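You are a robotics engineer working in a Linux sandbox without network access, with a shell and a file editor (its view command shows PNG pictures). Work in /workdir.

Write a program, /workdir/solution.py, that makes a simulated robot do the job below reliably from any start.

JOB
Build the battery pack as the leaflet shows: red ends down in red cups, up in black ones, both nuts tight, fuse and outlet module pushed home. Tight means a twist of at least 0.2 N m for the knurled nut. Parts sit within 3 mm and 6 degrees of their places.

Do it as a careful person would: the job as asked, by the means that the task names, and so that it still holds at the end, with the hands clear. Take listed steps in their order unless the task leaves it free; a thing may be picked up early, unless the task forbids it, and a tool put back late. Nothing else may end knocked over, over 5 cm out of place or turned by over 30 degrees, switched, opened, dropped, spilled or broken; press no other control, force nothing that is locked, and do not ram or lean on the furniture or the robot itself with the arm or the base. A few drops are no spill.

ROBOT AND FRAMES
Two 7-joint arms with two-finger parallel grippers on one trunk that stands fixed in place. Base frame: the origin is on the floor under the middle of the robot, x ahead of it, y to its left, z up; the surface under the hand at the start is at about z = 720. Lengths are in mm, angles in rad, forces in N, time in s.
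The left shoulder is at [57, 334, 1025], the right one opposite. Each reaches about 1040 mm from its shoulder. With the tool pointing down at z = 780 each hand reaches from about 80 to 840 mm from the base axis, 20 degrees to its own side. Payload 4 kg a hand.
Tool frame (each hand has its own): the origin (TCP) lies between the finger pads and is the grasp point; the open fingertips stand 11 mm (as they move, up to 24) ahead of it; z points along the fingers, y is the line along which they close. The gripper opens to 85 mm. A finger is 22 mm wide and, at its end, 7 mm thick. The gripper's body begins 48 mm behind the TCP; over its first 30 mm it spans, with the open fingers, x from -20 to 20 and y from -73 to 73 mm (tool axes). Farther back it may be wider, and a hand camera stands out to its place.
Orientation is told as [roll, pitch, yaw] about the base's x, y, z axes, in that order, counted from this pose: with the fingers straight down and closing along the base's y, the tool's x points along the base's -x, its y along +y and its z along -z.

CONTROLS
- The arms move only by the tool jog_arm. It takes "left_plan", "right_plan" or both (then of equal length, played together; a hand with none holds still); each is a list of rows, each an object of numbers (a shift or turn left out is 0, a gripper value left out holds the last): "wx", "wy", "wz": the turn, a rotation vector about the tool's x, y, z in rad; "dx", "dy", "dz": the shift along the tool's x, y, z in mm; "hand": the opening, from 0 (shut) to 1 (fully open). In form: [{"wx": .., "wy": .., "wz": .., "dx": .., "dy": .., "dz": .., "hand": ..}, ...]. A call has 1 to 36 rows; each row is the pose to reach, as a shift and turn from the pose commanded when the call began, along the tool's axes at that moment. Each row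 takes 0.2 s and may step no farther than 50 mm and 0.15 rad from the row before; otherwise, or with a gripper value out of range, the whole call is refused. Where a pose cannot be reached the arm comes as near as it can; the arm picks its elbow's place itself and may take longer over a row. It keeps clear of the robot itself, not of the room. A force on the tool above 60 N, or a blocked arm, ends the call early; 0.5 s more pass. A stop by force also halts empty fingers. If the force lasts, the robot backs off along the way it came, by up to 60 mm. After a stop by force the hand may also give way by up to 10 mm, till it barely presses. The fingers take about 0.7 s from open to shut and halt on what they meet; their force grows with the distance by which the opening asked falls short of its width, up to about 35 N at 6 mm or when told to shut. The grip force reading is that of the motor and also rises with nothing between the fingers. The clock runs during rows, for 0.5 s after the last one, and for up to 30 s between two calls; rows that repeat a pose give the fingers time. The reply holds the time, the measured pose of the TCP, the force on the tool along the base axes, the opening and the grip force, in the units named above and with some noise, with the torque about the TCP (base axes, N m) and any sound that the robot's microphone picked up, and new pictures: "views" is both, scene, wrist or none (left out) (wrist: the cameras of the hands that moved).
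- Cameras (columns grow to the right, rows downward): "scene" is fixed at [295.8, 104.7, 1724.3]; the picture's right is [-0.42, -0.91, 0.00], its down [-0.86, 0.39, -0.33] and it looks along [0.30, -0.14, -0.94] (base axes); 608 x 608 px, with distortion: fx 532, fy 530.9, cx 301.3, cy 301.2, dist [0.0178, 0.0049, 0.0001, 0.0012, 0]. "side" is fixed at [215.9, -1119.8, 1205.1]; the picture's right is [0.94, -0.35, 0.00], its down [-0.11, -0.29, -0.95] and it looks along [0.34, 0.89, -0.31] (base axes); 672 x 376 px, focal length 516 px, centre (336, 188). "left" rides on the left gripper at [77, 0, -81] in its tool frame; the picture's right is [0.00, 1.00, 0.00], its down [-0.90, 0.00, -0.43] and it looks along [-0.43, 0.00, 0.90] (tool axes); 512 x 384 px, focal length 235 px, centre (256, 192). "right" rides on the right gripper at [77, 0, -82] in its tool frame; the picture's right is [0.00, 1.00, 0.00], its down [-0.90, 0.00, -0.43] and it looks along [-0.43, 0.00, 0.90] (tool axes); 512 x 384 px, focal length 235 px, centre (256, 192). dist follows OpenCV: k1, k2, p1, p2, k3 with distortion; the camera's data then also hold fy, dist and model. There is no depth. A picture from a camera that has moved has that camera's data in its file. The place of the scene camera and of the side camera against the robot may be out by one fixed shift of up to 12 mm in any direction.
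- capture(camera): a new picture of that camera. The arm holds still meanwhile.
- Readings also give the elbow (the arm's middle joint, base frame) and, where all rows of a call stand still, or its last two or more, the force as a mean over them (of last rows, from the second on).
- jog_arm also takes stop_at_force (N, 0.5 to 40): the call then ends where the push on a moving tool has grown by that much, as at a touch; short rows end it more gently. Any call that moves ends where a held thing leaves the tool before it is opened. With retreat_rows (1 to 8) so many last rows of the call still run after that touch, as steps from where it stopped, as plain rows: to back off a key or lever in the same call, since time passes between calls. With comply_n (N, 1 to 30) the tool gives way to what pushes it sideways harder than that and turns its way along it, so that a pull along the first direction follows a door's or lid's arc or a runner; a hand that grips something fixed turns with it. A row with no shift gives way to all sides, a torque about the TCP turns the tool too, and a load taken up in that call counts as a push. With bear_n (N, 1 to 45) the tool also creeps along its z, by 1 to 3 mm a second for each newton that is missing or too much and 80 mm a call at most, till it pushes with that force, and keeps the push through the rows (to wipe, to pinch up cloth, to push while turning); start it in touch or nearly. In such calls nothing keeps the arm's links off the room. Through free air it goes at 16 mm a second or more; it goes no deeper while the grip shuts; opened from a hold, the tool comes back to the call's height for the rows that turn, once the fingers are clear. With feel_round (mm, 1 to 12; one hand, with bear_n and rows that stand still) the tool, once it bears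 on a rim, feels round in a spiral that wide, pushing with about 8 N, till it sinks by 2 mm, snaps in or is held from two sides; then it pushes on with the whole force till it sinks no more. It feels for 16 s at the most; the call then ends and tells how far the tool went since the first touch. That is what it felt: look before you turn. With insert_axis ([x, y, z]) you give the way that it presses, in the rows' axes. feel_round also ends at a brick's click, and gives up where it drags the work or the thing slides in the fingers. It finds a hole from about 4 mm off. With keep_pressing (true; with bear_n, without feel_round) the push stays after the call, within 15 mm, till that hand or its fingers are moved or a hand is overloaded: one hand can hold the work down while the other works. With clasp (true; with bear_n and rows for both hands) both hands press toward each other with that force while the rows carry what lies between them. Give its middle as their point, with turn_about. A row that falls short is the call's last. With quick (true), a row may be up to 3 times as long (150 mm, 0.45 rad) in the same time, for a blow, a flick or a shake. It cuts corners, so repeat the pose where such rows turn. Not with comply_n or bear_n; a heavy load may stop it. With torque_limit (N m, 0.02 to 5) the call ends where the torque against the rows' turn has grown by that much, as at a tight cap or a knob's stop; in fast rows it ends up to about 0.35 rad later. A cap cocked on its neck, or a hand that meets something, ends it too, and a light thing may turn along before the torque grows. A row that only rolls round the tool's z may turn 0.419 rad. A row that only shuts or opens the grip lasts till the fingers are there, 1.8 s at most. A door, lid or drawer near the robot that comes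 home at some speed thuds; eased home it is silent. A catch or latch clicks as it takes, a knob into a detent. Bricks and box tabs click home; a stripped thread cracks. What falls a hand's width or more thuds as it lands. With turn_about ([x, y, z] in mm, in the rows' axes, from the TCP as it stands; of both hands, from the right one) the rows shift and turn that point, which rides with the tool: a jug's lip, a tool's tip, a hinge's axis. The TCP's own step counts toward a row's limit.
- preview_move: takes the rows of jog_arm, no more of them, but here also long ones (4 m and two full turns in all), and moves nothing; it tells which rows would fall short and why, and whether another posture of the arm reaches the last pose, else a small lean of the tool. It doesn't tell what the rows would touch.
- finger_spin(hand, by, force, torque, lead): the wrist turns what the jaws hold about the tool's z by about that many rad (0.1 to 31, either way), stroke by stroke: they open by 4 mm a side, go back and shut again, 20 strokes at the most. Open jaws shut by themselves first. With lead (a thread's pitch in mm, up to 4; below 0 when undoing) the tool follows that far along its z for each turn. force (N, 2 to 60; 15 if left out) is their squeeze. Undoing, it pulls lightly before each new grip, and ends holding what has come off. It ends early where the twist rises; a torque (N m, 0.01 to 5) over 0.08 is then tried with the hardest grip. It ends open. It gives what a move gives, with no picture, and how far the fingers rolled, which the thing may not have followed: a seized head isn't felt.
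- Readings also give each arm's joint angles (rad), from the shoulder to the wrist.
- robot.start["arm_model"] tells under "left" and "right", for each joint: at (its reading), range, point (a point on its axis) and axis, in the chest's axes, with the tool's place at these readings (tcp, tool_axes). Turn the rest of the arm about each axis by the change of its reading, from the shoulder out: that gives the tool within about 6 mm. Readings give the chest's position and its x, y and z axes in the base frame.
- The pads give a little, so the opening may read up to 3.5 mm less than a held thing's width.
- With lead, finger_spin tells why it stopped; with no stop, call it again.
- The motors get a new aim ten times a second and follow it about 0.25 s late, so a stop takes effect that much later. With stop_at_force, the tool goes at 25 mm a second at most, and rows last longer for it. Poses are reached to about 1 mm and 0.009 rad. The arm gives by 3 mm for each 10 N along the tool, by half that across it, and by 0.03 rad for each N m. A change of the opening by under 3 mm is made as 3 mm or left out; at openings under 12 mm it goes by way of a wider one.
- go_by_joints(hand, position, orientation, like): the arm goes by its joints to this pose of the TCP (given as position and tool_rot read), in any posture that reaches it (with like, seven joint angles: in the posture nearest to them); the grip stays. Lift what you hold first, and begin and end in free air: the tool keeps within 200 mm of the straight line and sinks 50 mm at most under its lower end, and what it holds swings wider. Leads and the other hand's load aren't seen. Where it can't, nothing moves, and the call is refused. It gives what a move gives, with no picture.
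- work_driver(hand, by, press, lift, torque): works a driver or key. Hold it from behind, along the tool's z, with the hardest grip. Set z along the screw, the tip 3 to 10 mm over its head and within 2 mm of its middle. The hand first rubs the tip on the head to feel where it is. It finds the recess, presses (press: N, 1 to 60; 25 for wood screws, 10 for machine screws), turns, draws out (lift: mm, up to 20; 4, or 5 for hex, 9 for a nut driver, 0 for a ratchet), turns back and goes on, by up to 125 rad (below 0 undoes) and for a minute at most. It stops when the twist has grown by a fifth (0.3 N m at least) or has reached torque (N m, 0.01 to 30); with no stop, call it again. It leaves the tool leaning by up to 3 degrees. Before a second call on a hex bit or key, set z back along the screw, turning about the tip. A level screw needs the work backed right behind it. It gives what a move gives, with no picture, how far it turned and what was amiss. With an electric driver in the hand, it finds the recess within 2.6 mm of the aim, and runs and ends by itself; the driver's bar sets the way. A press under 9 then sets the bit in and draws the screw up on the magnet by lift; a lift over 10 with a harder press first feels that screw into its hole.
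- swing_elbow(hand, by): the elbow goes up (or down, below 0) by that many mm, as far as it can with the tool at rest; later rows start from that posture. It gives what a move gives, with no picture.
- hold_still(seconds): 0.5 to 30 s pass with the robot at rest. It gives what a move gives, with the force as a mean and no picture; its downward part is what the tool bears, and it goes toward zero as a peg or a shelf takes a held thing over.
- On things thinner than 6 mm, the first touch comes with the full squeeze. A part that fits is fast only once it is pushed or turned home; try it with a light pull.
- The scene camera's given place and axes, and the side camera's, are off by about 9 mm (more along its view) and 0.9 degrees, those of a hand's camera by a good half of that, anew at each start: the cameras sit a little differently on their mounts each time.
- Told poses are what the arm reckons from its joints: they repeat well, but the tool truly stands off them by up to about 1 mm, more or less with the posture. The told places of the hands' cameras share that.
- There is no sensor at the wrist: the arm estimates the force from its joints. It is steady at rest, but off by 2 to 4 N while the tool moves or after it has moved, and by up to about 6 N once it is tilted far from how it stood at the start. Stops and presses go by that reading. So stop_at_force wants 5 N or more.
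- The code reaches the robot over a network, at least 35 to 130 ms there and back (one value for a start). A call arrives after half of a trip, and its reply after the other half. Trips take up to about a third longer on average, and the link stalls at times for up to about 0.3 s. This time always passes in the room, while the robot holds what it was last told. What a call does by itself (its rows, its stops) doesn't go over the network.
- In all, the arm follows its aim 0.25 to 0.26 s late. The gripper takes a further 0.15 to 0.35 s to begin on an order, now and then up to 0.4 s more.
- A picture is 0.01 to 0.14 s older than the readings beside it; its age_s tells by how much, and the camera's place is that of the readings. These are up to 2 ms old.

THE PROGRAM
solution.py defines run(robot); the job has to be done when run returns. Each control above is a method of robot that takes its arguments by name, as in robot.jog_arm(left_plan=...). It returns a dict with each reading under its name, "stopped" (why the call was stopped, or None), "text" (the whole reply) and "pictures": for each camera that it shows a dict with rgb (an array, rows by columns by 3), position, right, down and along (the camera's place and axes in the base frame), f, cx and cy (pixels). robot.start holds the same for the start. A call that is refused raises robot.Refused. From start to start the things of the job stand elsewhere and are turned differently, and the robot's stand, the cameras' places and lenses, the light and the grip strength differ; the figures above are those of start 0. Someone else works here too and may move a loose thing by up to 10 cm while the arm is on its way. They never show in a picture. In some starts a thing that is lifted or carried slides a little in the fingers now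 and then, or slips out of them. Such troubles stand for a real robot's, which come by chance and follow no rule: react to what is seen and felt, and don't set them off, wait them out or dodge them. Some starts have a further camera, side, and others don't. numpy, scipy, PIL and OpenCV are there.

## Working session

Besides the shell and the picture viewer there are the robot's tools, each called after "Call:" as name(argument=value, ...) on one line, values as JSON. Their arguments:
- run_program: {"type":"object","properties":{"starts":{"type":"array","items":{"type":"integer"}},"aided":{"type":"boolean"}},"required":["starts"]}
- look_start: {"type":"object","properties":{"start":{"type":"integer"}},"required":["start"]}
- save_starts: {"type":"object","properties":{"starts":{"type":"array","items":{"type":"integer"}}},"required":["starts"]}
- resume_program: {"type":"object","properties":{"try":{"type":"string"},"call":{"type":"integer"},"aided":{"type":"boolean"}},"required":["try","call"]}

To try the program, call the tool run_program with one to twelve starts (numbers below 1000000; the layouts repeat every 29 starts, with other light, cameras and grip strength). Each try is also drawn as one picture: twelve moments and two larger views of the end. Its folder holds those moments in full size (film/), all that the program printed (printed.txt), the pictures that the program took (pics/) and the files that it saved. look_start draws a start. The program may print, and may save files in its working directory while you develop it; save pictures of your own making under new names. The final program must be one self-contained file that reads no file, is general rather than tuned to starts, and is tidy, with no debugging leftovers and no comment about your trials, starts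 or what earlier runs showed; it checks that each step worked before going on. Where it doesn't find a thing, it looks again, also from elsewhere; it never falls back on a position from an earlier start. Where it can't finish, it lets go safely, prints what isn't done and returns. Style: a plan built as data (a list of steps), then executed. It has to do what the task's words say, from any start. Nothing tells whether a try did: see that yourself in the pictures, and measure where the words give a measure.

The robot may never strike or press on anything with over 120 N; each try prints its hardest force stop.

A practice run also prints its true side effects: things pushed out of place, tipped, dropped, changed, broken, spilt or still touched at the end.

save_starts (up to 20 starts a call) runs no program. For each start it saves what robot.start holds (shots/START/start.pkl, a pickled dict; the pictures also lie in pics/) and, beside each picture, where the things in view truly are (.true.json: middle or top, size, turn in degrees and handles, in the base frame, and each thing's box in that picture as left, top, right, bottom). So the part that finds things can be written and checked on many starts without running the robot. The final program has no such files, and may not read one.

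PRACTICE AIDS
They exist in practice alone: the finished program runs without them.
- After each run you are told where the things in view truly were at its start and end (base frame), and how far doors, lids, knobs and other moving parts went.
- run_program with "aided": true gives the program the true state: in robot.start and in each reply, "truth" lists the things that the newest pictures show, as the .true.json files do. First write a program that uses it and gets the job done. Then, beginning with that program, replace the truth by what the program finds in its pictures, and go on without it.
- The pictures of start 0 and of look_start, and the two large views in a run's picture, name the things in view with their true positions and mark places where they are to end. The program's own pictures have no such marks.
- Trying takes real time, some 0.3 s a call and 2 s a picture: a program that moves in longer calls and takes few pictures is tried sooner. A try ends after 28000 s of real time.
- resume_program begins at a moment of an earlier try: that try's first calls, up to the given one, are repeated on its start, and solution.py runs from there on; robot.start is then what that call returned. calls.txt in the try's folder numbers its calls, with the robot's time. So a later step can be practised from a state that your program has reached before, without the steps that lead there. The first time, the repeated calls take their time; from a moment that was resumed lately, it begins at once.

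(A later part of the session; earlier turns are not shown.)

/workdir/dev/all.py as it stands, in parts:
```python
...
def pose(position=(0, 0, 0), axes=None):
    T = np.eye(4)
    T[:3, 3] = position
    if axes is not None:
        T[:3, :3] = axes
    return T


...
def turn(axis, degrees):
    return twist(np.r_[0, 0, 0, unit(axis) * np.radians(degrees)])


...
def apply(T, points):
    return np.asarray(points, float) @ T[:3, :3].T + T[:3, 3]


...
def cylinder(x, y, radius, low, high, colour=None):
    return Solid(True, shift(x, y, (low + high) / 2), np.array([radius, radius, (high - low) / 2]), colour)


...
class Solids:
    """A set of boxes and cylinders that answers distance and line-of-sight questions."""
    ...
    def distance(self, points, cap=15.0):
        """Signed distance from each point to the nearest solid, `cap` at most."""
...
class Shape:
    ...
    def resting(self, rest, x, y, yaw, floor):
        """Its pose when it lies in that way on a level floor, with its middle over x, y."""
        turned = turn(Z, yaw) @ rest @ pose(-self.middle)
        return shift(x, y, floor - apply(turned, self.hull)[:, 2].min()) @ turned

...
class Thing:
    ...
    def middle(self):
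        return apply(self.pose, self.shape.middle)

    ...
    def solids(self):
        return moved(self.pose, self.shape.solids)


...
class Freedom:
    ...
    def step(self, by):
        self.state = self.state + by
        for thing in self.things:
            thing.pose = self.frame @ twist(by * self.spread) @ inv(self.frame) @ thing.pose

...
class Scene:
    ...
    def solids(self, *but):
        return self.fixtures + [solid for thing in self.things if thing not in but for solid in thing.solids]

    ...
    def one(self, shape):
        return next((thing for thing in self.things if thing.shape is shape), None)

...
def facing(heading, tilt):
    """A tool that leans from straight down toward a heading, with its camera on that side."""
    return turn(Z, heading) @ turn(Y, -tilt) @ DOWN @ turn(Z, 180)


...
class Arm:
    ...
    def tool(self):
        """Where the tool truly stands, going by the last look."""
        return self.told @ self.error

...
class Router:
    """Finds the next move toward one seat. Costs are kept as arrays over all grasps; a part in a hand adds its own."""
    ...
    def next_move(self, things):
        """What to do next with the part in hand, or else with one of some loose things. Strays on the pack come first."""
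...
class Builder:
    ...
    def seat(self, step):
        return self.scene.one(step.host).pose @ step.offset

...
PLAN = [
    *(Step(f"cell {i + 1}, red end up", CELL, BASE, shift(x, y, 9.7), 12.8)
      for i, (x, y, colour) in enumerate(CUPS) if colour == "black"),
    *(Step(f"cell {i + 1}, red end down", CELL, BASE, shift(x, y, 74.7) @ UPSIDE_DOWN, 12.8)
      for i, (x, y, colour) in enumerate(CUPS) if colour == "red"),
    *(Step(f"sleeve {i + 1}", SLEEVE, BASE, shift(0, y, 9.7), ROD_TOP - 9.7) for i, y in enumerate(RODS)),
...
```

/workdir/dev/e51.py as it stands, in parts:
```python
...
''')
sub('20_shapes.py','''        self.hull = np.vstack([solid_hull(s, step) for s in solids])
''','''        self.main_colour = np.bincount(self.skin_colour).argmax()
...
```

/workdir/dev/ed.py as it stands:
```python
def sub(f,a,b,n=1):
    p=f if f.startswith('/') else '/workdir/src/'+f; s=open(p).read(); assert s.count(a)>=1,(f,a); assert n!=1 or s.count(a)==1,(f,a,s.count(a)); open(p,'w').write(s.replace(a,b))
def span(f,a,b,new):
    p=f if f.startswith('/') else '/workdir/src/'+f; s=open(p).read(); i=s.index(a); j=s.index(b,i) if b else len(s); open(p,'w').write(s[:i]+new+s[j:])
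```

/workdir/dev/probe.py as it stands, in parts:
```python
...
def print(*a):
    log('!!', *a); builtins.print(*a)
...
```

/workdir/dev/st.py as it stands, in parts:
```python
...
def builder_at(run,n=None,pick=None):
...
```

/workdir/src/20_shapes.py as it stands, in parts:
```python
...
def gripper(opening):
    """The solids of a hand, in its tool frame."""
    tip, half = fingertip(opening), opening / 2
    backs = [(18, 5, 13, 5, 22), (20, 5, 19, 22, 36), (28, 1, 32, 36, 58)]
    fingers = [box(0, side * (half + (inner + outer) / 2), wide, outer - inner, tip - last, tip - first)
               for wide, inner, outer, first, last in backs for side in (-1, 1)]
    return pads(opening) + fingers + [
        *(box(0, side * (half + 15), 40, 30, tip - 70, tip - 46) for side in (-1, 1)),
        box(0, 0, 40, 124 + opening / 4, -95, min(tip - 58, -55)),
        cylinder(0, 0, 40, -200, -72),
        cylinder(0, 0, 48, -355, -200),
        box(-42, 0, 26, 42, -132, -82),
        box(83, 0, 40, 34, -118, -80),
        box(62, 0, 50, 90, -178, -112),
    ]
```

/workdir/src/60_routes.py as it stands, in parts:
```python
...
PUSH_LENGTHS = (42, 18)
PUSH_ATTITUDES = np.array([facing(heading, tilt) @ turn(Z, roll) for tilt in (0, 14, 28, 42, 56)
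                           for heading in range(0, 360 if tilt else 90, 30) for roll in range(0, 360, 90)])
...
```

```bash
cd /workdir/dev; cat > t62.py <<'EOF'
from st import *
import collections
b=builder_at('024_start80',600); S=b.scene
name=sys.argv[1]; step=PLAN[-2] if name=='fuse' else PLAN[-1]; shape=step.shape
f=S.one(shape); others=Solids(S.solids(f)[1:]); rng=np.random.default_rng(1); C=collections.Counter(); first=f.pose
for n in range(int(sys.argv[2])):
    while True:
        x,y=rng.uniform(765,825),rng.uniform(-190,10)
        f.pose=shape.resting(shape.rests[rng.integers(len(shape.rests))],x,y,rng.uniform(0,360),732)
        if others.distance(apply(f.pose,shape.hull)).min()>0.5: break
    if n==0 and name=='fuse': f.pose=first
    t=time.process_time(); m=Router(b.body,S,step,b.seat(step),[]).next_move([f]); C[m.kind]+=1
    print(f.middle.round(), f.pose[2,:3].round(), m.kind, '%.1f'%m.cost, '%.1fs'%(time.process_time()-t), (m.tool[:3,2],m.taking[:2,3] if m.kind=='push' else '') if m.kind else '',flush=True)
print(C)
EOF
export OMP_NUM_THREADS=1; (python t62.py fuse 24 > o1.txt &  python t62.py outlet 24 > o2.txt; wait); cat o1.txt o2.txt
```

```text
[791. -94. 740.] [-1.  0.  0.] None inf 3.4s 
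[ 784. -105.  740.] [-1.  0.  0.] None inf 1.3s 
[790. -80. 740.] [-1.  0.  0.] None inf 1.5s 
[ 797. -124.  740.] [-1.  0.  0.] push 15.6 1.3s (array([ 0.12,  0.21, -0.97]), array([ 3.13, 17.73]))
[783. -99. 748.] [-0.  0. -1.] push 21.8 1.4s (array([ 0.24,  0.  , -0.97]), array([-3.13, 17.73]))
[ 777. -138.  740.] [-1.  0.  0.] None inf 1.2s 
[782. -93. 740.] [-1.  0.  0.] None inf 1.2s 
[808. -82. 748.] [-0.  0. -1.] push 16.4 1.6s (array([ 0.21,  0.12, -0.97]), array([  7.29, -41.36]))
[775.   4. 743.] [0. 1. 0.] fetch 16.8 8.0s (array([ 0.14, -0.22, -0.97]), '')
[802. -35. 743.] [0. 1. 0.] push 17.5 1.6s (array([ 0.23, -0.41, -0.88]), array([  3.13, -17.73]))
[ 820. -182.  748.] [-0.  0. -1.] fetch 9.2 0.4s (array([ 0.2 , -0.05, -0.98]), '')
[ 801. -138.  743.] [0. 1. 0.] fetch 14.4 8.2s (array([ 0.12,  0.09, -0.99]), '')
[796. -39. 748.] [-0.  0. -1.] push 20.1 1.6s (array([ 0.21,  0.12, -0.97]), array([  7.29, -41.36]))
[814. -53. 748.] [-0.  0. -1.] push 16.9 1.7s (array([ 0.23,  0.41, -0.88]), array([-13.79, -11.57]))
[ 813. -152.  748.] [-0.  0. -1.] fetch 10.6 0.2s (array([ 0.18,  0.1 , -0.98]), '')
[816. -18. 748.] [-0.  0. -1.] fetch 10.0 0.7s (array([ 0.14, -0.78, -0.62]), '')
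[ 781. -189.  748.] [-0.  0. -1.] fetch 10.2 0.2s (array([ 0.08, -0.06, -0.99]), '')
[808. -23. 748.] [-0.  0. -1.] fetch 14.4 9.6s (array([ 0.11, -0.86, -0.5 ]), '')
[803. -29. 740.] [-1.  0.  0.] push 17.0 1.7s (array([ 0.23, -0.41, -0.88]), array([ -3.13, -17.73]))
[774. -94. 743.] [0. 1. 0.] None inf 1.4s 
[ 800. -185.  748.] [-0.  0. -1.] fetch 11.5 1.1s (array([ 0.1 , -0.01, -0.99]), '')
[820. -25. 743.] [0. 1. 0.] push 16.7 1.4s (array([ 0.23, -0.41, -0.88]), array([  3.13, -17.73]))
[780. -36. 748.] [-0.  0. -1.] push 25.1 1.5s (array([ 0.24,  0.  , -0.97]), array([ -3.13, -17.73]))
[ 815. -177.  748.] [-0.  0. -1.] fetch 10.0 0.3s (array([ 0.24, -0.14, -0.96]), '')
Counter({'push': 9, 'fetch': 9, None: 6})
[796.   0. 747.] [0. 0. 1.] fetch 6.9 2.7s (array([ 0.17, -0.69, -0.71]), '')
[ 797. -124.  747.] [0. 0. 1.] fetch 3.3 0.3s (array([ 0.14,  0.03, -0.99]), '')
[802. -35. 747.] [-1.  0.  0.] push 18.8 1.4s (array([ 0.23, -0.41, -0.88]), array([  9.  , -15.59]))
[ 820. -182.  747.] [-1.  0.  0.] fetch 8.4 8.9s (array([ 0.2 , -0.05, -0.98]), '')
[ 801. -138.  747.] [-0.  0. -1.] fetch 9.0 0.3s (array([ 0.14,  0.01, -0.99]), '')
[796. -39. 750.] [0. 1. 0.] push 19.4 1.5s (array([ 0.23, -0.41, -0.88]), array([  3.13, -17.73]))
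[814. -53. 750.] [0. 1. 0.] fetch 11.8 2.4s (array([ 0.28,  0.08, -0.96]), '')
[ 813. -152.  750.] [0. 1. 0.] fetch 12.0 3.0s (array([ 0.11,  0.54, -0.84]), '')
[816. -18. 750.] [0. 1. 0.] fetch 5.2 0.6s (array([ 0.14, -0.78, -0.62]), '')
[ 781. -189.  750.] [0. 1. 0.] fetch 9.5 1.9s (array([ 0.11, -0.08, -0.99]), '')
[808. -23. 750.] [0. 1. 0.] fetch 10.9 9.9s (array([ 0.31,  0.06, -0.95]), '')
[803. -29. 747.] [-0.  0. -1.] push 18.7 1.8s (array([ 0.23, -0.41, -0.88]), array([  3.13, -17.73]))
[ 800. -185.  750.] [0. 1. 0.] fetch 9.5 2.0s (array([ 0.18, -0.1 , -0.98]), '')
[820. -25. 747.] [-0.  0. -1.] fetch 12.2 2.4s (array([ 0.31,  0.06, -0.95]), '')
[780. -36. 750.] [0. 1. 0.] push 19.8 1.2s (array([ 0.23, -0.41, -0.88]), array([ -3.13, -17.73]))
[ 815. -177.  750.] [0. 1. 0.] fetch 8.5 1.9s (array([ 0.24, -0.14, -0.96]), '')
[ 790. -169.  747.] [0. 0. 1.] fetch 2.9 0.9s (array([ 0.1 , -0.04, -0.99]), '')
[788. -45. 747.] [-1.  0.  0.] push 19.9 1.0s (array([ 0.24,  0.  , -0.97]), array([-3.13, 17.73]))
[817. -64. 747.] [-1.  0.  0.] push 17.6 0.9s (array([ 0.23,  0.41, -0.88]), array([-7.29, 41.36]))
[811. -32. 747.] [-1.  0.  0.] push 17.5 1.2s (array([ 0.21,  0.12, -0.97]), array([ 3.13, 17.73]))
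[820. -52. 750.] [0. 1. 0.] push 17.2 1.0s (array([ 0.23,  0.41, -0.88]), array([-3.13, 17.73]))
[795. -33. 747.] [0. 0. 1.] push 19.2 1.8s (array([ 0.23, -0.41, -0.88]), array([  3.13, -17.73]))
[ 789. -131.  747.] [0. 0. 1.] fetch 5.1 0.8s (array([ 0.13,  0.04, -0.99]), '')
[823. -65. 750.] [0. 1. 0.] push 16.9 0.9s (array([ 0.23,  0.41, -0.88]), array([-7.29, 41.36]))
Counter({'fetch': 14, 'push': 10})
```

```bash
cd /workdir/dev; cat > e61.py <<'EOF'
from ed import *
span('60_routes.py','PUSH_ATTITUDES = ','\nMove = ','''PUSH_ATTITUDES = np.array([facing(heading, tilt) @ turn(Z, roll) for tilt in (0, 6, 9, 14, 28, 42, 56)
                           for heading in range(0, 360, 30 if tilt else 360) for roll in range(0, 360, 30 if tilt < 14 else 90)])
''')
sub('20_shapes.py','cylinder(0, 0, 40, -200, -72)','cylinder(0, 0, 40, -200, -78)')
EOF
python e61.py; export OMP_NUM_THREADS=1; (python t62.py fuse 24 > o1.txt &  python t62.py outlet 12 > o2.txt; wait); cat o1.txt o2.txt; grep -n "gripper(" ../src/*.py | cut -c1-170
```

```text
[791. -94. 740.] [-1.  0.  0.] push 18.6 3.6s (array([ 0.14,  0.08, -0.99]), array([ 3.13, 17.73]))
[ 784. -105.  740.] [-1.  0.  0.] push 18.4 1.8s (array([ 0.14,  0.08, -0.99]), array([-3.13, 17.73]))
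[790. -80. 740.] [-1.  0.  0.] push 24.2 1.8s (array([ 0.14,  0.08, -0.99]), array([ 3.13, 17.73]))
[ 797. -124.  740.] [-1.  0.  0.] push 12.1 1.1s (array([ 0.14,  0.08, -0.99]), array([ 21.  , -36.37]))
[783. -99. 748.] [-0.  0. -1.] push 18.8 1.8s (array([ 0.14,  0.08, -0.99]), array([-3.13, 17.73]))
[ 777. -138.  740.] [-1.  0.  0.] push 17.3 1.7s (array([ 0.14,  0.08, -0.99]), array([ -3.13, -17.73]))
[782. -93. 740.] [-1.  0.  0.] None inf 1.7s 
[808. -82. 748.] [-0.  0. -1.] push 16.4 2.0s (array([ 0.21,  0.12, -0.97]), array([  7.29, -41.36]))
[775.   4. 743.] [0. 1. 0.] fetch 16.8 8.5s (array([ 0.14, -0.22, -0.97]), '')
[802. -35. 743.] [0. 1. 0.] push 17.5 1.9s (array([ 0.23, -0.41, -0.88]), array([  3.13, -17.73]))
[ 820. -182.  748.] [-0.  0. -1.] fetch 9.2 0.4s (array([ 0.2 , -0.05, -0.98]), '')
[ 801. -138.  743.] [0. 1. 0.] fetch 14.4 9.1s (array([ 0.12,  0.09, -0.99]), '')
[796. -39. 748.] [-0.  0. -1.] push 20.1 2.2s (array([ 0.21,  0.12, -0.97]), array([  7.29, -41.36]))
[814. -53. 748.] [-0.  0. -1.] push 16.9 2.4s (array([ 0.23,  0.41, -0.88]), array([-13.79, -11.57]))
[ 813. -152.  748.] [-0.  0. -1.] fetch 10.6 0.3s (array([ 0.18,  0.1 , -0.98]), '')
[816. -18. 748.] [-0.  0. -1.] fetch 10.0 0.7s (array([ 0.14, -0.78, -0.62]), '')
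[ 781. -189.  748.] [-0.  0. -1.] fetch 10.2 0.3s (array([ 0.08, -0.06, -0.99]), '')
[808. -23. 748.] [-0.  0. -1.] fetch 14.4 9.4s (array([ 0.11, -0.86, -0.5 ]), '')
[803. -29. 740.] [-1.  0.  0.] push 17.0 1.6s (array([ 0.23, -0.41, -0.88]), array([ -3.13, -17.73]))
[774. -94. 743.] [0. 1. 0.] push 20.4 1.8s (array([ 0.14,  0.08, -0.99]), array([-9.  , 15.59]))
[ 800. -185.  748.] [-0.  0. -1.] fetch 11.5 1.2s (array([ 0.1 , -0.01, -0.99]), '')
[820. -25. 743.] [0. 1. 0.] push 16.7 1.5s (array([ 0.23, -0.41, -0.88]), array([  3.13, -17.73]))
[780. -36. 748.] [-0.  0. -1.] push 25.1 1.8s (array([ 0.24,  0.  , -0.97]), array([ -3.13, -17.73]))
[ 815. -177.  748.] [-0.  0. -1.] fetch 10.1 0.3s (array([ 0.24, -0.14, -0.96]), '')
Counter({'push': 14, 'fetch': 9, None: 1})
[796.   0. 747.] [0. 0. 1.] fetch 6.9 2.7s (array([ 0.17, -0.69, -0.71]), '')
[ 797. -124.  747.] [0. 0. 1.] fetch 3.3 0.3s (array([ 0.14,  0.03, -0.99]), '')
[802. -35. 747.] [-1.  0.  0.] push 18.8 1.8s (array([ 0.23, -0.41, -0.88]), array([  9.  , -15.59]))
[ 820. -182.  747.] [-1.  0.  0.] fetch 8.4 9.2s (array([ 0.2 , -0.05, -0.98]), '')
[ 801. -138.  747.] [-0.  0. -1.] fetch 9.0 0.3s (array([ 0.14,  0.01, -0.99]), '')
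[796. -39. 750.] [0. 1. 0.] push 19.4 2.0s (array([ 0.23, -0.41, -0.88]), array([  3.13, -17.73]))
[814. -53. 750.] [0. 1. 0.] fetch 11.8 2.6s (array([ 0.28,  0.08, -0.96]), '')
[ 813. -152.  750.] [0. 1. 0.] fetch 12.0 2.7s (array([ 0.11,  0.54, -0.84]), '')
[816. -18. 750.] [0. 1. 0.] fetch 5.2 0.7s (array([ 0.14, -0.78, -0.62]), '')
[ 781. -189.  750.] [0. 1. 0.] fetch 9.5 1.9s (array([ 0.11, -0.08, -0.99]), '')
[808. -23. 750.] [0. 1. 0.] fetch 10.9 9.7s (array([ 0.31,  0.06, -0.95]), '')
[803. -29. 747.] [-0.  0. -1.] push 18.7 2.6s (array([ 0.23, -0.41, -0.88]), array([  3.13, -17.73]))
Counter({'fetch': 9, 'push': 3})
../src/20_shapes.py:175:def gripper(opening):
../src/30_vision.py:122:        self.free = 1 - self.stencil(moved(self.hand, gripper(self.opening)[:11] + list(load)), 2)
../src/40_scene.py:308:        others = Solids(self.solids() + moved(hand, gripper(opening)[:11] if outside else []))
../src/45_relief.py:10:    solids = gripper(opening)
../src/60_routes.py:42:        full, tip, hand = min(length, 22) * min(height, 17) * 2, fingertip(width), Solids(gripper(width + 1))
../src/60_routes.py:183:        hand, points = Solids(gripper(self.widths[give] + 12)), np.vstack(hand_points(round(self.widths[take] + 16)))
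../src/70_work.py:197:            fingers = Solids(moved(giver.tool, gripper(giver.opening)))
```

```bash
cd /workdir; python dev/build.py - 024_start80 600; sed -n '598,603p' runs/024_start80/calls.txt | cut -c1-150
```

```text
598 1210.2 s jog_arm
599 1210.3 s capture
600 1210.4 s capture
601 1223.8 s preview_move
602 1226.9 s jog_arm
603 1228.6 s swing_elbow
```

Call:
resume_program(try="024_start80", call=600)

```text
start 80: the program ran to its end; ended at 2259 s after 561 calls; force stops 0; side effects: none; picture: runs/025_start80/film.png
truly, at the start (base frame, mm): lithium cell middle [654.0, 164.0, 764.0], turned -177.0 degrees; lithium cell middle [498.0, 252.0, 764.0], turned 25.0 degrees; lithium cell middle [520.0, 197.0, 764.0], turned -76.0 degrees; lithium cell middle [665.0, 64.0, 764.0], turned 165.0 degrees; lithium cell middle [605.0, 343.0, 729.0], turned 176.0 degrees; lithium cell middle [670.0, 268.0, 764.0], turned -170.0 degrees; lithium cell middle [762.0, 280.0, 764.0], turned -60.0 degrees; lithium cell middle [602.0, -142.0, 764.0], turned 13.0 degrees; spacer sleeve middle [738.0, 103.0, 760.0], turned -117.0 degrees; spacer sleeve middle [596.0, 247.0, 760.0], turned -116.0 degrees; cell holder middle [550.0, 40.0, 750.0], turned -90.0 degrees; red link middle [770.0, -250.0, 737.0], turned -90.0 degrees; blue link middle [579.0, -296.0, 737.0], turned -81.0 degrees; black link middle [745.0, -342.0, 737.0], turned 164.0 degrees; protection board middle [670.0, -350.0, 752.0], turned -90.0 degrees; knurled nut middle [550.0, -120.0, 739.0], turned -90.0 degrees
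truly, at the end (base frame, mm): lithium cell middle [737.0, -103.0, 773.0], turned 137.0 degrees; lithium cell middle [702.0, -75.0, 773.0], turned 34.0 degrees; lithium cell middle [701.0, -102.0, 773.0], turned -92.0 degrees; lithium cell middle [702.0, -48.0, 773.0], turned 134.0 degrees; lithium cell middle [701.0, -129.0, 773.0], turned 129.0 degrees; lithium cell middle [738.0, -76.0, 773.0], turned -117.0 degrees; lithium cell middle [737.0, -130.0, 773.0], turned 135.0 degrees; lithium cell middle [738.0, -49.0, 773.0], turned 73.0 degrees; spacer sleeve middle [721.0, -11.0, 769.0], turned -164.0 degrees; spacer sleeve middle [718.0, -166.0, 769.0], turned -132.0 degrees; cell holder middle [719.0, -89.0, 806.0], turned -91.0 degrees; red link middle [720.0, -48.0, 811.0], turned -91.0 degrees; blue link middle [718.0, -88.0, 811.0], turned 89.0 degrees; black link middle [718.0, -129.0, 811.0], turned -91.0 degrees; protection board middle [719.0, -90.0, 828.0], turned -91.0 degrees; knurled nut middle [718.0, -167.0, 829.0], turned -139.0 degrees
fuse: no way was found to fit the fuse
fuse: no way was found to fit the fuse
fuse: no way was found to fit the fuse
fuse: no way was found to fit the fuse
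fuse: no way was found to fit the fuse
fuse: no way was found to fit the fuse
fuse: no way was found to fit the fuse
fuse: no way was found to fit the fuse
fuse: no way was found to fit the fuse
fuse: no way was found to fit the fuse
fuse: no way was found to fit the fuse
fuse: no way was found to fit the fuse
fuse: no way was found to fit the fuse
fuse: no way was found to fit the fuse
fuse: no way was found to fit the fuse
Not done: fuse; outlet module
END t2259 calls 1161
```

```bash
cd /workdir; ls -la --time-style=full-iso runs/025_start80 | head -20; grep -v "jog_arm\|swing_elbow" runs/025_start80/log.txt | cut -c1-200 | head -60; uptime; ps aux --sort=-%cpu | head -5
```

```text
total 66608
drwxr-xr-x   4 agent agent     4096 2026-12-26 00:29:01.941115145 +0000 .
drwxr-xr-x 103 agent agent     4096 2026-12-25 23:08:51.048912230 +0000 ..
-rw-r--r--   1 agent agent    25170 1970-01-01 00:00:00.000000000 +0000 calls.txt
drwxr-xr-x   2 agent agent     4096 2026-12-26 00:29:01.725115136 +0000 film
-rw-r--r--   1 agent agent  1268034 1970-01-01 00:00:00.000000000 +0000 film.png
-rw-r--r--   1 agent agent   112621 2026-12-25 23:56:45.549033472 +0000 g013.jpg
-rw-r--r--   1 agent agent   111524 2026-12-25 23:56:49.141833894 +0000 g014.jpg
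-rw-r--r--   1 agent agent   113613 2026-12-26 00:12:14.142609226 +0000 g015.jpg
-rw-r--r--   1 agent agent   114512 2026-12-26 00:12:16.458905113 +0000 g016.jpg
-rw-r--r--   1 agent agent   120536 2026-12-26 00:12:22.353072984 +0000 g017.jpg
-rw-r--r--   1 agent agent   119110 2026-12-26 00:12:25.009505239 +0000 g018.jpg
-rw-r--r--   1 agent agent   100443 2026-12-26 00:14:24.337197708 +0000 g019.jpg
-rw-r--r--   1 agent agent   105156 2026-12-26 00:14:26.521078222 +0000 g020.jpg
-rw-r--r--   1 agent agent    98654 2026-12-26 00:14:35.625078606 +0000 g021.jpg
-rw-r--r--   1 agent agent    99458 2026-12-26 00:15:39.437081297 +0000 g034.jpg
-rw-r--r--   1 agent agent    49628 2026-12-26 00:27:51.141112159 +0000 log.txt
drwxr-xr-x   2 agent agent    20480 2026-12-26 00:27:36.612412377 +0000 pics
-rw-r--r--   1 agent agent      636 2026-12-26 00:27:51.141112159 +0000 printed.txt
-rw-r--r--   1 agent agent   148342 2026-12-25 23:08:51.055577918 +0000 solution.py
start None True
STEP cell 1, red end up t0 call 600
STOCK missing [] outl[ 552 -437  747] fuse[791 -94 740]/90
STEP cell 2, red end up t1236 call 627
STEP cell 5, red end up t1236 call 627
STEP cell 6, red end up t1236 call 627
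STEP cell 3, red end down t1236 call 627
STEP cell 4, red end down t1236 call 627
STEP cell 7, red end down t1236 call 627
STEP cell 8, red end down t1236 call 627
STEP sleeve 1 t1236 call 627
STEP sleeve 2 t1236 call 627
STEP holder t1236 call 627
STEP red link t1236 call 627
STEP black link t1236 call 627
STEP blue link t1236 call 627
STEP board t1236 call 627
STEP nut 1 t1236 call 627
   v13 follow base merit 0.49 moved [ 1.12 -0.43  0.  ] 0.15 err [ 0.1   0.03 -0.73]
   v14 follow base merit 0.52 moved [-0.07  0.1   0.  ] 0.06 err [ 0.09  0.03 -0.79]
   GAUGE -0.25 base [720.48 -91.73 732.     0.     0.    -0.37]
   #635 t1268.0 finger_spin {'hand': 'right', 'by': 1.12, 'force': 15, 'torque': 0.33, 'lead': 1.0} R [719.9 -14.3 847.2]  F[ 1.3  0.3 -0.6] o38.9 q7 -0.2 E[ 425 -166 1154]
      >  {'fingers rolled': 1.117, 'strokes': 2} 
   #637 t1278.3 finger_spin {'hand': 'right', 'by': 1.12, 'force': 15, 'torque': 0.33, 'lead': 1.0} R [720.5 -14.  846.9]  F[ 2.2  0.4 -0.6] o38.9 q7 -0.2 E[ 429 -164 1141]
      >  {'fingers rolled': 1.117, 'strokes': 2} 
   #639 t1289.1 finger_spin {'hand': 'right', 'by': 1.12, 'force': 15, 'torque': 0.33, 'lead': 1.0} R [721.1 -13.6 847. ]  F[-1.3 -0.6 -1.1] o38.9 q7 -0.2 E[ 425 -165 1153]
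      >  {'fingers rolled': 1.117, 'strokes': 2} 
   #641 t1300.8 finger_spin {'hand': 'right', 'by': 1.12, 'force': 15, 'torque': 0.33, 'lead': 1.0} R [720.5 -13.9 847.8]  F[-0.8 -0.3 -1.2] o38.9 q7 -0.2 E[ 430 -163 1135]
      >  {'fingers rolled': 1.117, 'strokes': 2} 
   #643 t1319.8 finger_spin {'hand': 'right', 'by': 1.12, 'force': 15, 'torque': 0.33, 'lead': 1.0} R [719.5 -14.  847.9]  F[-1.3 -1.8  0.7] o38.9 q7 -0.3 E[ 424 -165 1157]
      >  {'fingers rolled': 1.117, 'strokes': 2} 
   #645 t1338.7 finger_spin {'hand': 'right', 'by': 1.12, 'force': 15, 'torque': 0.33, 'lead': 1.0} R [719.5 -14.2 847.1]  F[-0.7 -0.4  0.6] o38.9 q7 -0.2 E[ 426 -167 1152]
      >  {'fingers rolled': 1.117, 'strokes': 2} 
   #647 t1349.2 finger_spin {'hand': 'right', 'by': 1.12, 'force': 15, 'torque': 0.33, 'lead': 1.0} R [720.2 -14.1 847.8]  F[ 0.8  1.3 -1. ] o38.9 q7 -0.2 E[ 427 -164 1146]
      >  {'fingers rolled': 1.117, 'strokes': 2} 
   #649 t1360.4 finger_spin {'hand': 'right', 'by': 1.12, 'force': 15, 'torque': 0.33, 'lead': 1.0} R [720.5 -13.7 847.3]  F[-0.7 -1.  -0.1] o38.9 q7 -0.2 E[ 427 -162 1143]
      >  {'fingers rolled': 1.117, 'strokes': 2} 
   #651 t1371.4 finger_spin {'hand': 'right', 'by': 1.12, 'force': 15, 'torque': 0.33, 'lead': 1.0} R [720.7 -13.8 847.6]  F[-0.2 -0.5  0.8] o38.9 q7 -0.2 E[ 426 -162 1147]
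      >  {'fingers rolled': 1.117, 'strokes': 2} 
   #653 t1382.3 finger_spin {'hand': 'right', 'by': 1.12, 'force': 15, 'torque': 0.33, 'lead': 1.0} R [720.7 -13.8 848.1]  F[-0.5 -1.2 -1.8] o38.9 q7 -0.2 E[ 428 -162 1142]
      >  {'fingers rolled': 1.117, 'strokes': 2} 
   #655 t1393.1 finger_spin {'hand': 'right', 'by': 1.12, 'force': 15, 'torque': 0.33, 'lead': 1.0} R [720.3 -13.7 847.7]  F[-1.   0.6  1.3] o38.9 q7 -0.2 E[ 424 -164 1155]
      >  {'fingers rolled': 1.117, 'strokes': 2} 
   #657 t1404.4 finger_spin {'hand': 'right', 'by': 1.12, 'force': 15, 'torque': 0.33, 'lead': 1.0} R [720.7 -13.8 847.3]  F[ 0.6 -0.3 -0.5] o38.9 q7 -0.2 E[ 427 -162 1144]
      >  {'fingers rolled': 1.117, 'strokes': 2} 
   #659 t1415.0 finger_spin {'hand': 'right', 'by': 1.12, 'force': 15, 'torque': 0.33, 'lead': 1.0} R [721.4 -13.7 847.5]  F[ 1.3  0.7 -1. ] o38.9 q7 -0.2 E[ 429 -162 1138]
      >  {'fingers rolled': 1.117, 'strokes': 2} 
   #661 t1425.8 finger_spin {'hand': 'right', 'by': 1.12, 'force': 15, 'torque': 0.33, 'lead': 1.0} R [720.7 -14.  848.6]  F[-1.7  0.2  0.3] o38.9 q7 -0.2 E[ 424 -163 1152]
      >  {'fingers rolled': 1.117, 'strokes': 2} 
   #663 t1436.9 finger_spin {'hand': 'right', 'by': 1.12, 'force': 15, 'torque': 0.33, 'lead': 1.0} R [721.3 -14.3 847.5]  F[0.5 0.1 0.1] o38.9 q7 -0.2 E[ 428 -161 1140]
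      >  {'fingers rolled': 1.117, 'strokes': 2} 
   #665 t1447.9 finger_spin {'hand': 'right', 'by': 1.12, 'force': 15, 'torque': 0.33, 'lead': 1.0} R [722.2 -14.  848.1]  F[ 0.6 -0.7 -2. ] o38.9 q7 -0.2 E[ 427 -165 1149]
      >  {'fingers rolled': 1.117, 'strokes': 2} 
   #667 t1459.3 finger_spin {'hand': 'right', 'by': 1.12, 'force': 15, 'torque': 0.33, 'lead': 1.0} R [722.6 -14.  848.3]  F[-0.9  0.3  2. ] o38.9 q7 -0.2 E[ 428 -161 1138]
      >  {'fingers rolled': 1.117, 'strokes': 2} 
   #669 t1470.2 finger_spin {'hand': 'right', 'by': 1.12, 'force': 15, 'torque': 0.33, 'lead': 1.0} R [722.5 -14.3 848.4]  F[-1.3 -1.3  1.2] o38.9 q7 -0.2 E[ 430 -163 1136]
      >  {'fingers rolled': 1.117, 'strokes': 2} 
   #671 t1481.2 finger_spin {'hand': 'right', 'by': 1.12, 'force': 15, 'torque': 0.33, 'lead': 1.0} R [722.  -13.9 847.6]  F[1.  0.3 1.2] o38.9 q7 -0.2 E[ 427 -163 1143]
      >  {'fingers rolled': 1.117, 'strokes': 2} 
   #673 t1492.0 finger_spin {'hand': 'right', 'by': 1.12, 'force': 15, 'torque': 0.33, 'lead': 1.0} R [722.3 -14.1 848.1]  F[-0.1  0.4  0.3] o38.9 q7 -0.2 E[ 429 -163 1139]
 00:31:03 up 20:13,  0 users,  load average: 0.06, 0.16, 0.10
USER       PID %CPU %MEM    VSZ   RSS TTY      STAT START   TIME COMMAND
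root         1  0.4  0.3  67668 15652 ?        S<Ll Dec25   5:58 /process_api --firecracker-init --addr 0.0.0.0:2024 --max-ws-buffer-size 32768 --block-local-connections --log-vsock-port 5002 --control-vsock-port 5001 --listen-vsock-port 2024 --tcp-readiness-only --auth-required
root      3905  0.2  0.0      0     0 ?        I    Dec25   0:04 [kdamond.0]
root      3910  0.0  0.0      0     0 ?        I    00:18   0:00 [kworker/0:0-virtio_vsock]
```

```bash
cd /workdir; grep -v "jog_arm\|swing_elbow" runs/025_start80/log.txt | grep -v "fingers rolled': 1.117, 'strokes': 2}" | awk '/finger_spin/{n++; if(n%8) next} {print}' | cut -c1-220 | sed -n '18,75p'
```

```text
STEP nut 1 t1236 call 627
   v13 follow base merit 0.49 moved [ 1.12 -0.43  0.  ] 0.15 err [ 0.1   0.03 -0.73]
   v14 follow base merit 0.52 moved [-0.07  0.1   0.  ] 0.06 err [ 0.09  0.03 -0.79]
   GAUGE -0.25 base [720.48 -91.73 732.     0.     0.    -0.37]
   #649 t1360.4 finger_spin {'hand': 'right', 'by': 1.12, 'force': 15, 'torque': 0.33, 'lead': 1.0} R [720.5 -13.7 847.3]  F[-0.7 -1.  -0.1] o38.9 q7 -0.2 E[ 427 -162 1143]
   #665 t1447.9 finger_spin {'hand': 'right', 'by': 1.12, 'force': 15, 'torque': 0.33, 'lead': 1.0} R [722.2 -14.  848.1]  F[ 0.6 -0.7 -2. ] o38.9 q7 -0.2 E[ 427 -165 1149]
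   #681 t1536.0 finger_spin {'hand': 'right', 'by': 1.12, 'force': 15, 'torque': 0.33, 'lead': 1.0} R [723.5 -13.7 848. ]  F[-0.2  0.   1.2] o38.5 q7 -0.2 E[ 430 -163 1137]
      >  {'fingers rolled': 1.117, 'strokes': 3} 
   #697 t1657.7 finger_spin {'hand': 'right', 'by': 1.12, 'force': 15, 'torque': 0.33, 'lead': 1.0} R [719.2 -14.2 847.5]  F[0.  0.9 1. ] o38.5 q7 0.3 E[ 427 -167 1151]
      > the twist at the wrist rose to the torque asked for {'fingers rolled': 0.524, 'strokes': 2} 
   v15 follow base merit 0.48 moved [-0.36  1.39  0.  ] 0.79 err [ 0.1   0.04 -1.03]
   GAUGE -0.75 base [720.12 -90.34 732.     0.     0.    -1.16]
   v16 follow base merit 0.48 moved [0.   0.02 0.  ] 0.06 err [ 0.1   0.02 -0.63]
   v16 bears nut True share 0.92 [0.79 0.96] [722. -12. 829.]
STEP nut 2 t1660 call 701
   v17 follow base merit 0.49 moved [0.03 0.52 0.  ] 0.11 err [-0.01  0.01 -0.98]
   v18 follow base merit 0.53 moved [-0.21  0.29  0.  ] 0.02 err [-0.01  0.01 -0.84]
   GAUGE -0.25 base [719.95 -89.51 732.     0.     0.    -1.35]
      > the twist at the wrist rose to the torque asked for {'fingers rolled': 4.695, 'strokes': 7} 
   v19 follow base merit 0.71 moved [-0.12 -0.75  0.  ] 0.13 err [-0.02 -0.01 -0.89]
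   GAUGE 0.00 base [719.82 -90.26 732.     0.     0.    -1.23]
   v20 follow base merit 0.69 moved [ 0.03 -0.02  0.  ] 0.06 err [-0.01 -0.   -0.98]
   v20 bears nut True share 1.00 [0.62 0.47] [ 718. -168.  829.]
STEP fuse t1721 call 713
 MOVE push right cost 18.8 [ 783.8 -117.5  769.2] z [ 0.14  0.08 -0.99] y [ 0.01 -1.   -0.08] 0 1.2s
   v21 follow fuse merit 0.70 moved [ 0.79 -0.95  0.  ] 0.64 err [-0.04 -0.01  0.06]
STOCK missing [] outl[ 551 -437  747] fuse[792 -82 740]/90
 MOVE push right cost 25.2 [ 782.  -104.5  771.2] z [ 0.14  0.08 -0.99] y [ 0.01 -1.   -0.08] 0 2.0s
   v34 follow fuse merit 0.62 moved [ 1.08 -0.6   0.  ] 0.22 err [-0.03 -0.01  0.03]
STOCK missing [] outl[ 551 -437  747] fuse[793 -78 740]/90
!! fuse: no way was found to fit the fuse
STOCK missing [] outl[ 551 -437  747] fuse[793 -78 740]/90
!! fuse: no way was found to fit the fuse
STOCK missing [] outl[ 551 -437  747] fuse[793 -78 740]/90
!! fuse: no way was found to fit the fuse
STOCK missing [] outl[ 552 -437  747] fuse[793 -78 740]/90
!! fuse: no way was found to fit the fuse
STOCK missing [] outl[ 552 -437  747] fuse[793 -78 740]/90
!! fuse: no way was found to fit the fuse
STOCK missing [] outl[ 551 -437  747] fuse[793 -78 740]/90
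!! fuse: no way was found to fit the fuse
STOCK missing [] outl[ 552 -437  747] fuse[793 -78 740]/90
!! fuse: no way was found to fit the fuse
STOCK missing [] outl[ 552 -437  747] fuse[793 -78 740]/90
!! fuse: no way was found to fit the fuse
STOCK missing [] outl[ 551 -437  747] fuse[793 -78 740]/90
!! fuse: no way was found to fit the fuse
STOCK missing [] outl[ 551 -437  747] fuse[793 -78 740]/90
!! fuse: no way was found to fit the fuse
STOCK missing [] outl[ 551 -437  747] fuse[793 -78 740]/90
!! fuse: no way was found to fit the fuse
STOCK missing [] outl[ 551 -437  747] fuse[793 -78 740]/90
!! fuse: no way was found to fit the fuse
STOCK missing [] outl[ 551 -437  747] fuse[793 -78 740]/90
!! fuse: no way was found to fit the fuse
STOCK missing [] outl[ 552 -437  747] fuse[793 -78 740]/90
!! fuse: no way was found to fit the fuse
STOCK missing [] outl[ 551 -437  747] fuse[793 -78 740]/90
```

```bash
cd /workdir; for d in runs/024_*; do echo $d $(ls -l --time-style=+%T $d/solution.py $d/log.txt | awk '{print $6}') $(tail -1 $d/log.txt); done; for d in runs/024_start8[1-6]; do echo == $d; grep -A1 "finger_spin" $d/log.txt | grep ">" | grep -v "^ *> *{'fingers" | cut -c1-230; done
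```

```text
runs/024_start108 22:50:24 21:58:15 END t1302 calls 620
runs/024_start117 22:56:59 21:59:11 END t1492 calls 724
runs/024_start118 22:48:32 21:58:13 END t1345 calls 692
runs/024_start80 22:58:04 21:59:10 END t1596 calls 926
runs/024_start81 22:52:00 21:59:57 END t1313 calls 593
runs/024_start82 22:44:38 21:59:11 END t1175 calls 606
runs/024_start83 22:51:49 21:58:14 END t1283 calls 573
runs/024_start84 22:45:51 21:59:11 END t1160 calls 616
runs/024_start85 22:38:25 21:59:54 END t1013 calls 481
runs/024_start86 22:42:19 21:58:15 END t1064 calls 525
== runs/024_start81
      > the twist at the wrist rose to the torque asked for {'fingers rolled': 0.367, 'strokes': 2} 
      > the twist at the wrist rose to the torque asked for {'fingers rolled': 7.226, 'strokes': 5} 
== runs/024_start82
      > the twist at the wrist rose to the torque asked for {'fingers rolled': 8.046, 'strokes': 5} 
      > the twist at the wrist rose to the torque asked for {'fingers rolled': 7.784, 'strokes': 5} 
== runs/024_start83
      > the twist at the wrist rose to the torque asked for {'fingers rolled': 0.454, 'strokes': 2} 
      > the twist at the wrist rose to the torque asked for {'fingers rolled': 6.789, 'strokes': 5} 
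== runs/024_start84
      > the twist at the wrist rose to the torque asked for {'fingers rolled': 1.222, 'strokes': 4} 
      > the twist at the wrist rose to the torque asked for {'fingers rolled': 7.505, 'strokes': 5} 
== runs/024_start85
      > the twist at the wrist rose to the torque asked for {'fingers rolled': 6.51, 'strokes': 5} 
      > the twist at the wrist rose to the torque asked for {'fingers rolled': 7.103, 'strokes': 6} 
== runs/024_start86
      > the twist at the wrist rose to the torque asked for {'fingers rolled': 6.72, 'strokes': 6} 
      > the twist at the wrist rose to the torque asked for {'fingers rolled': 7.645, 'strokes': 5} 
```

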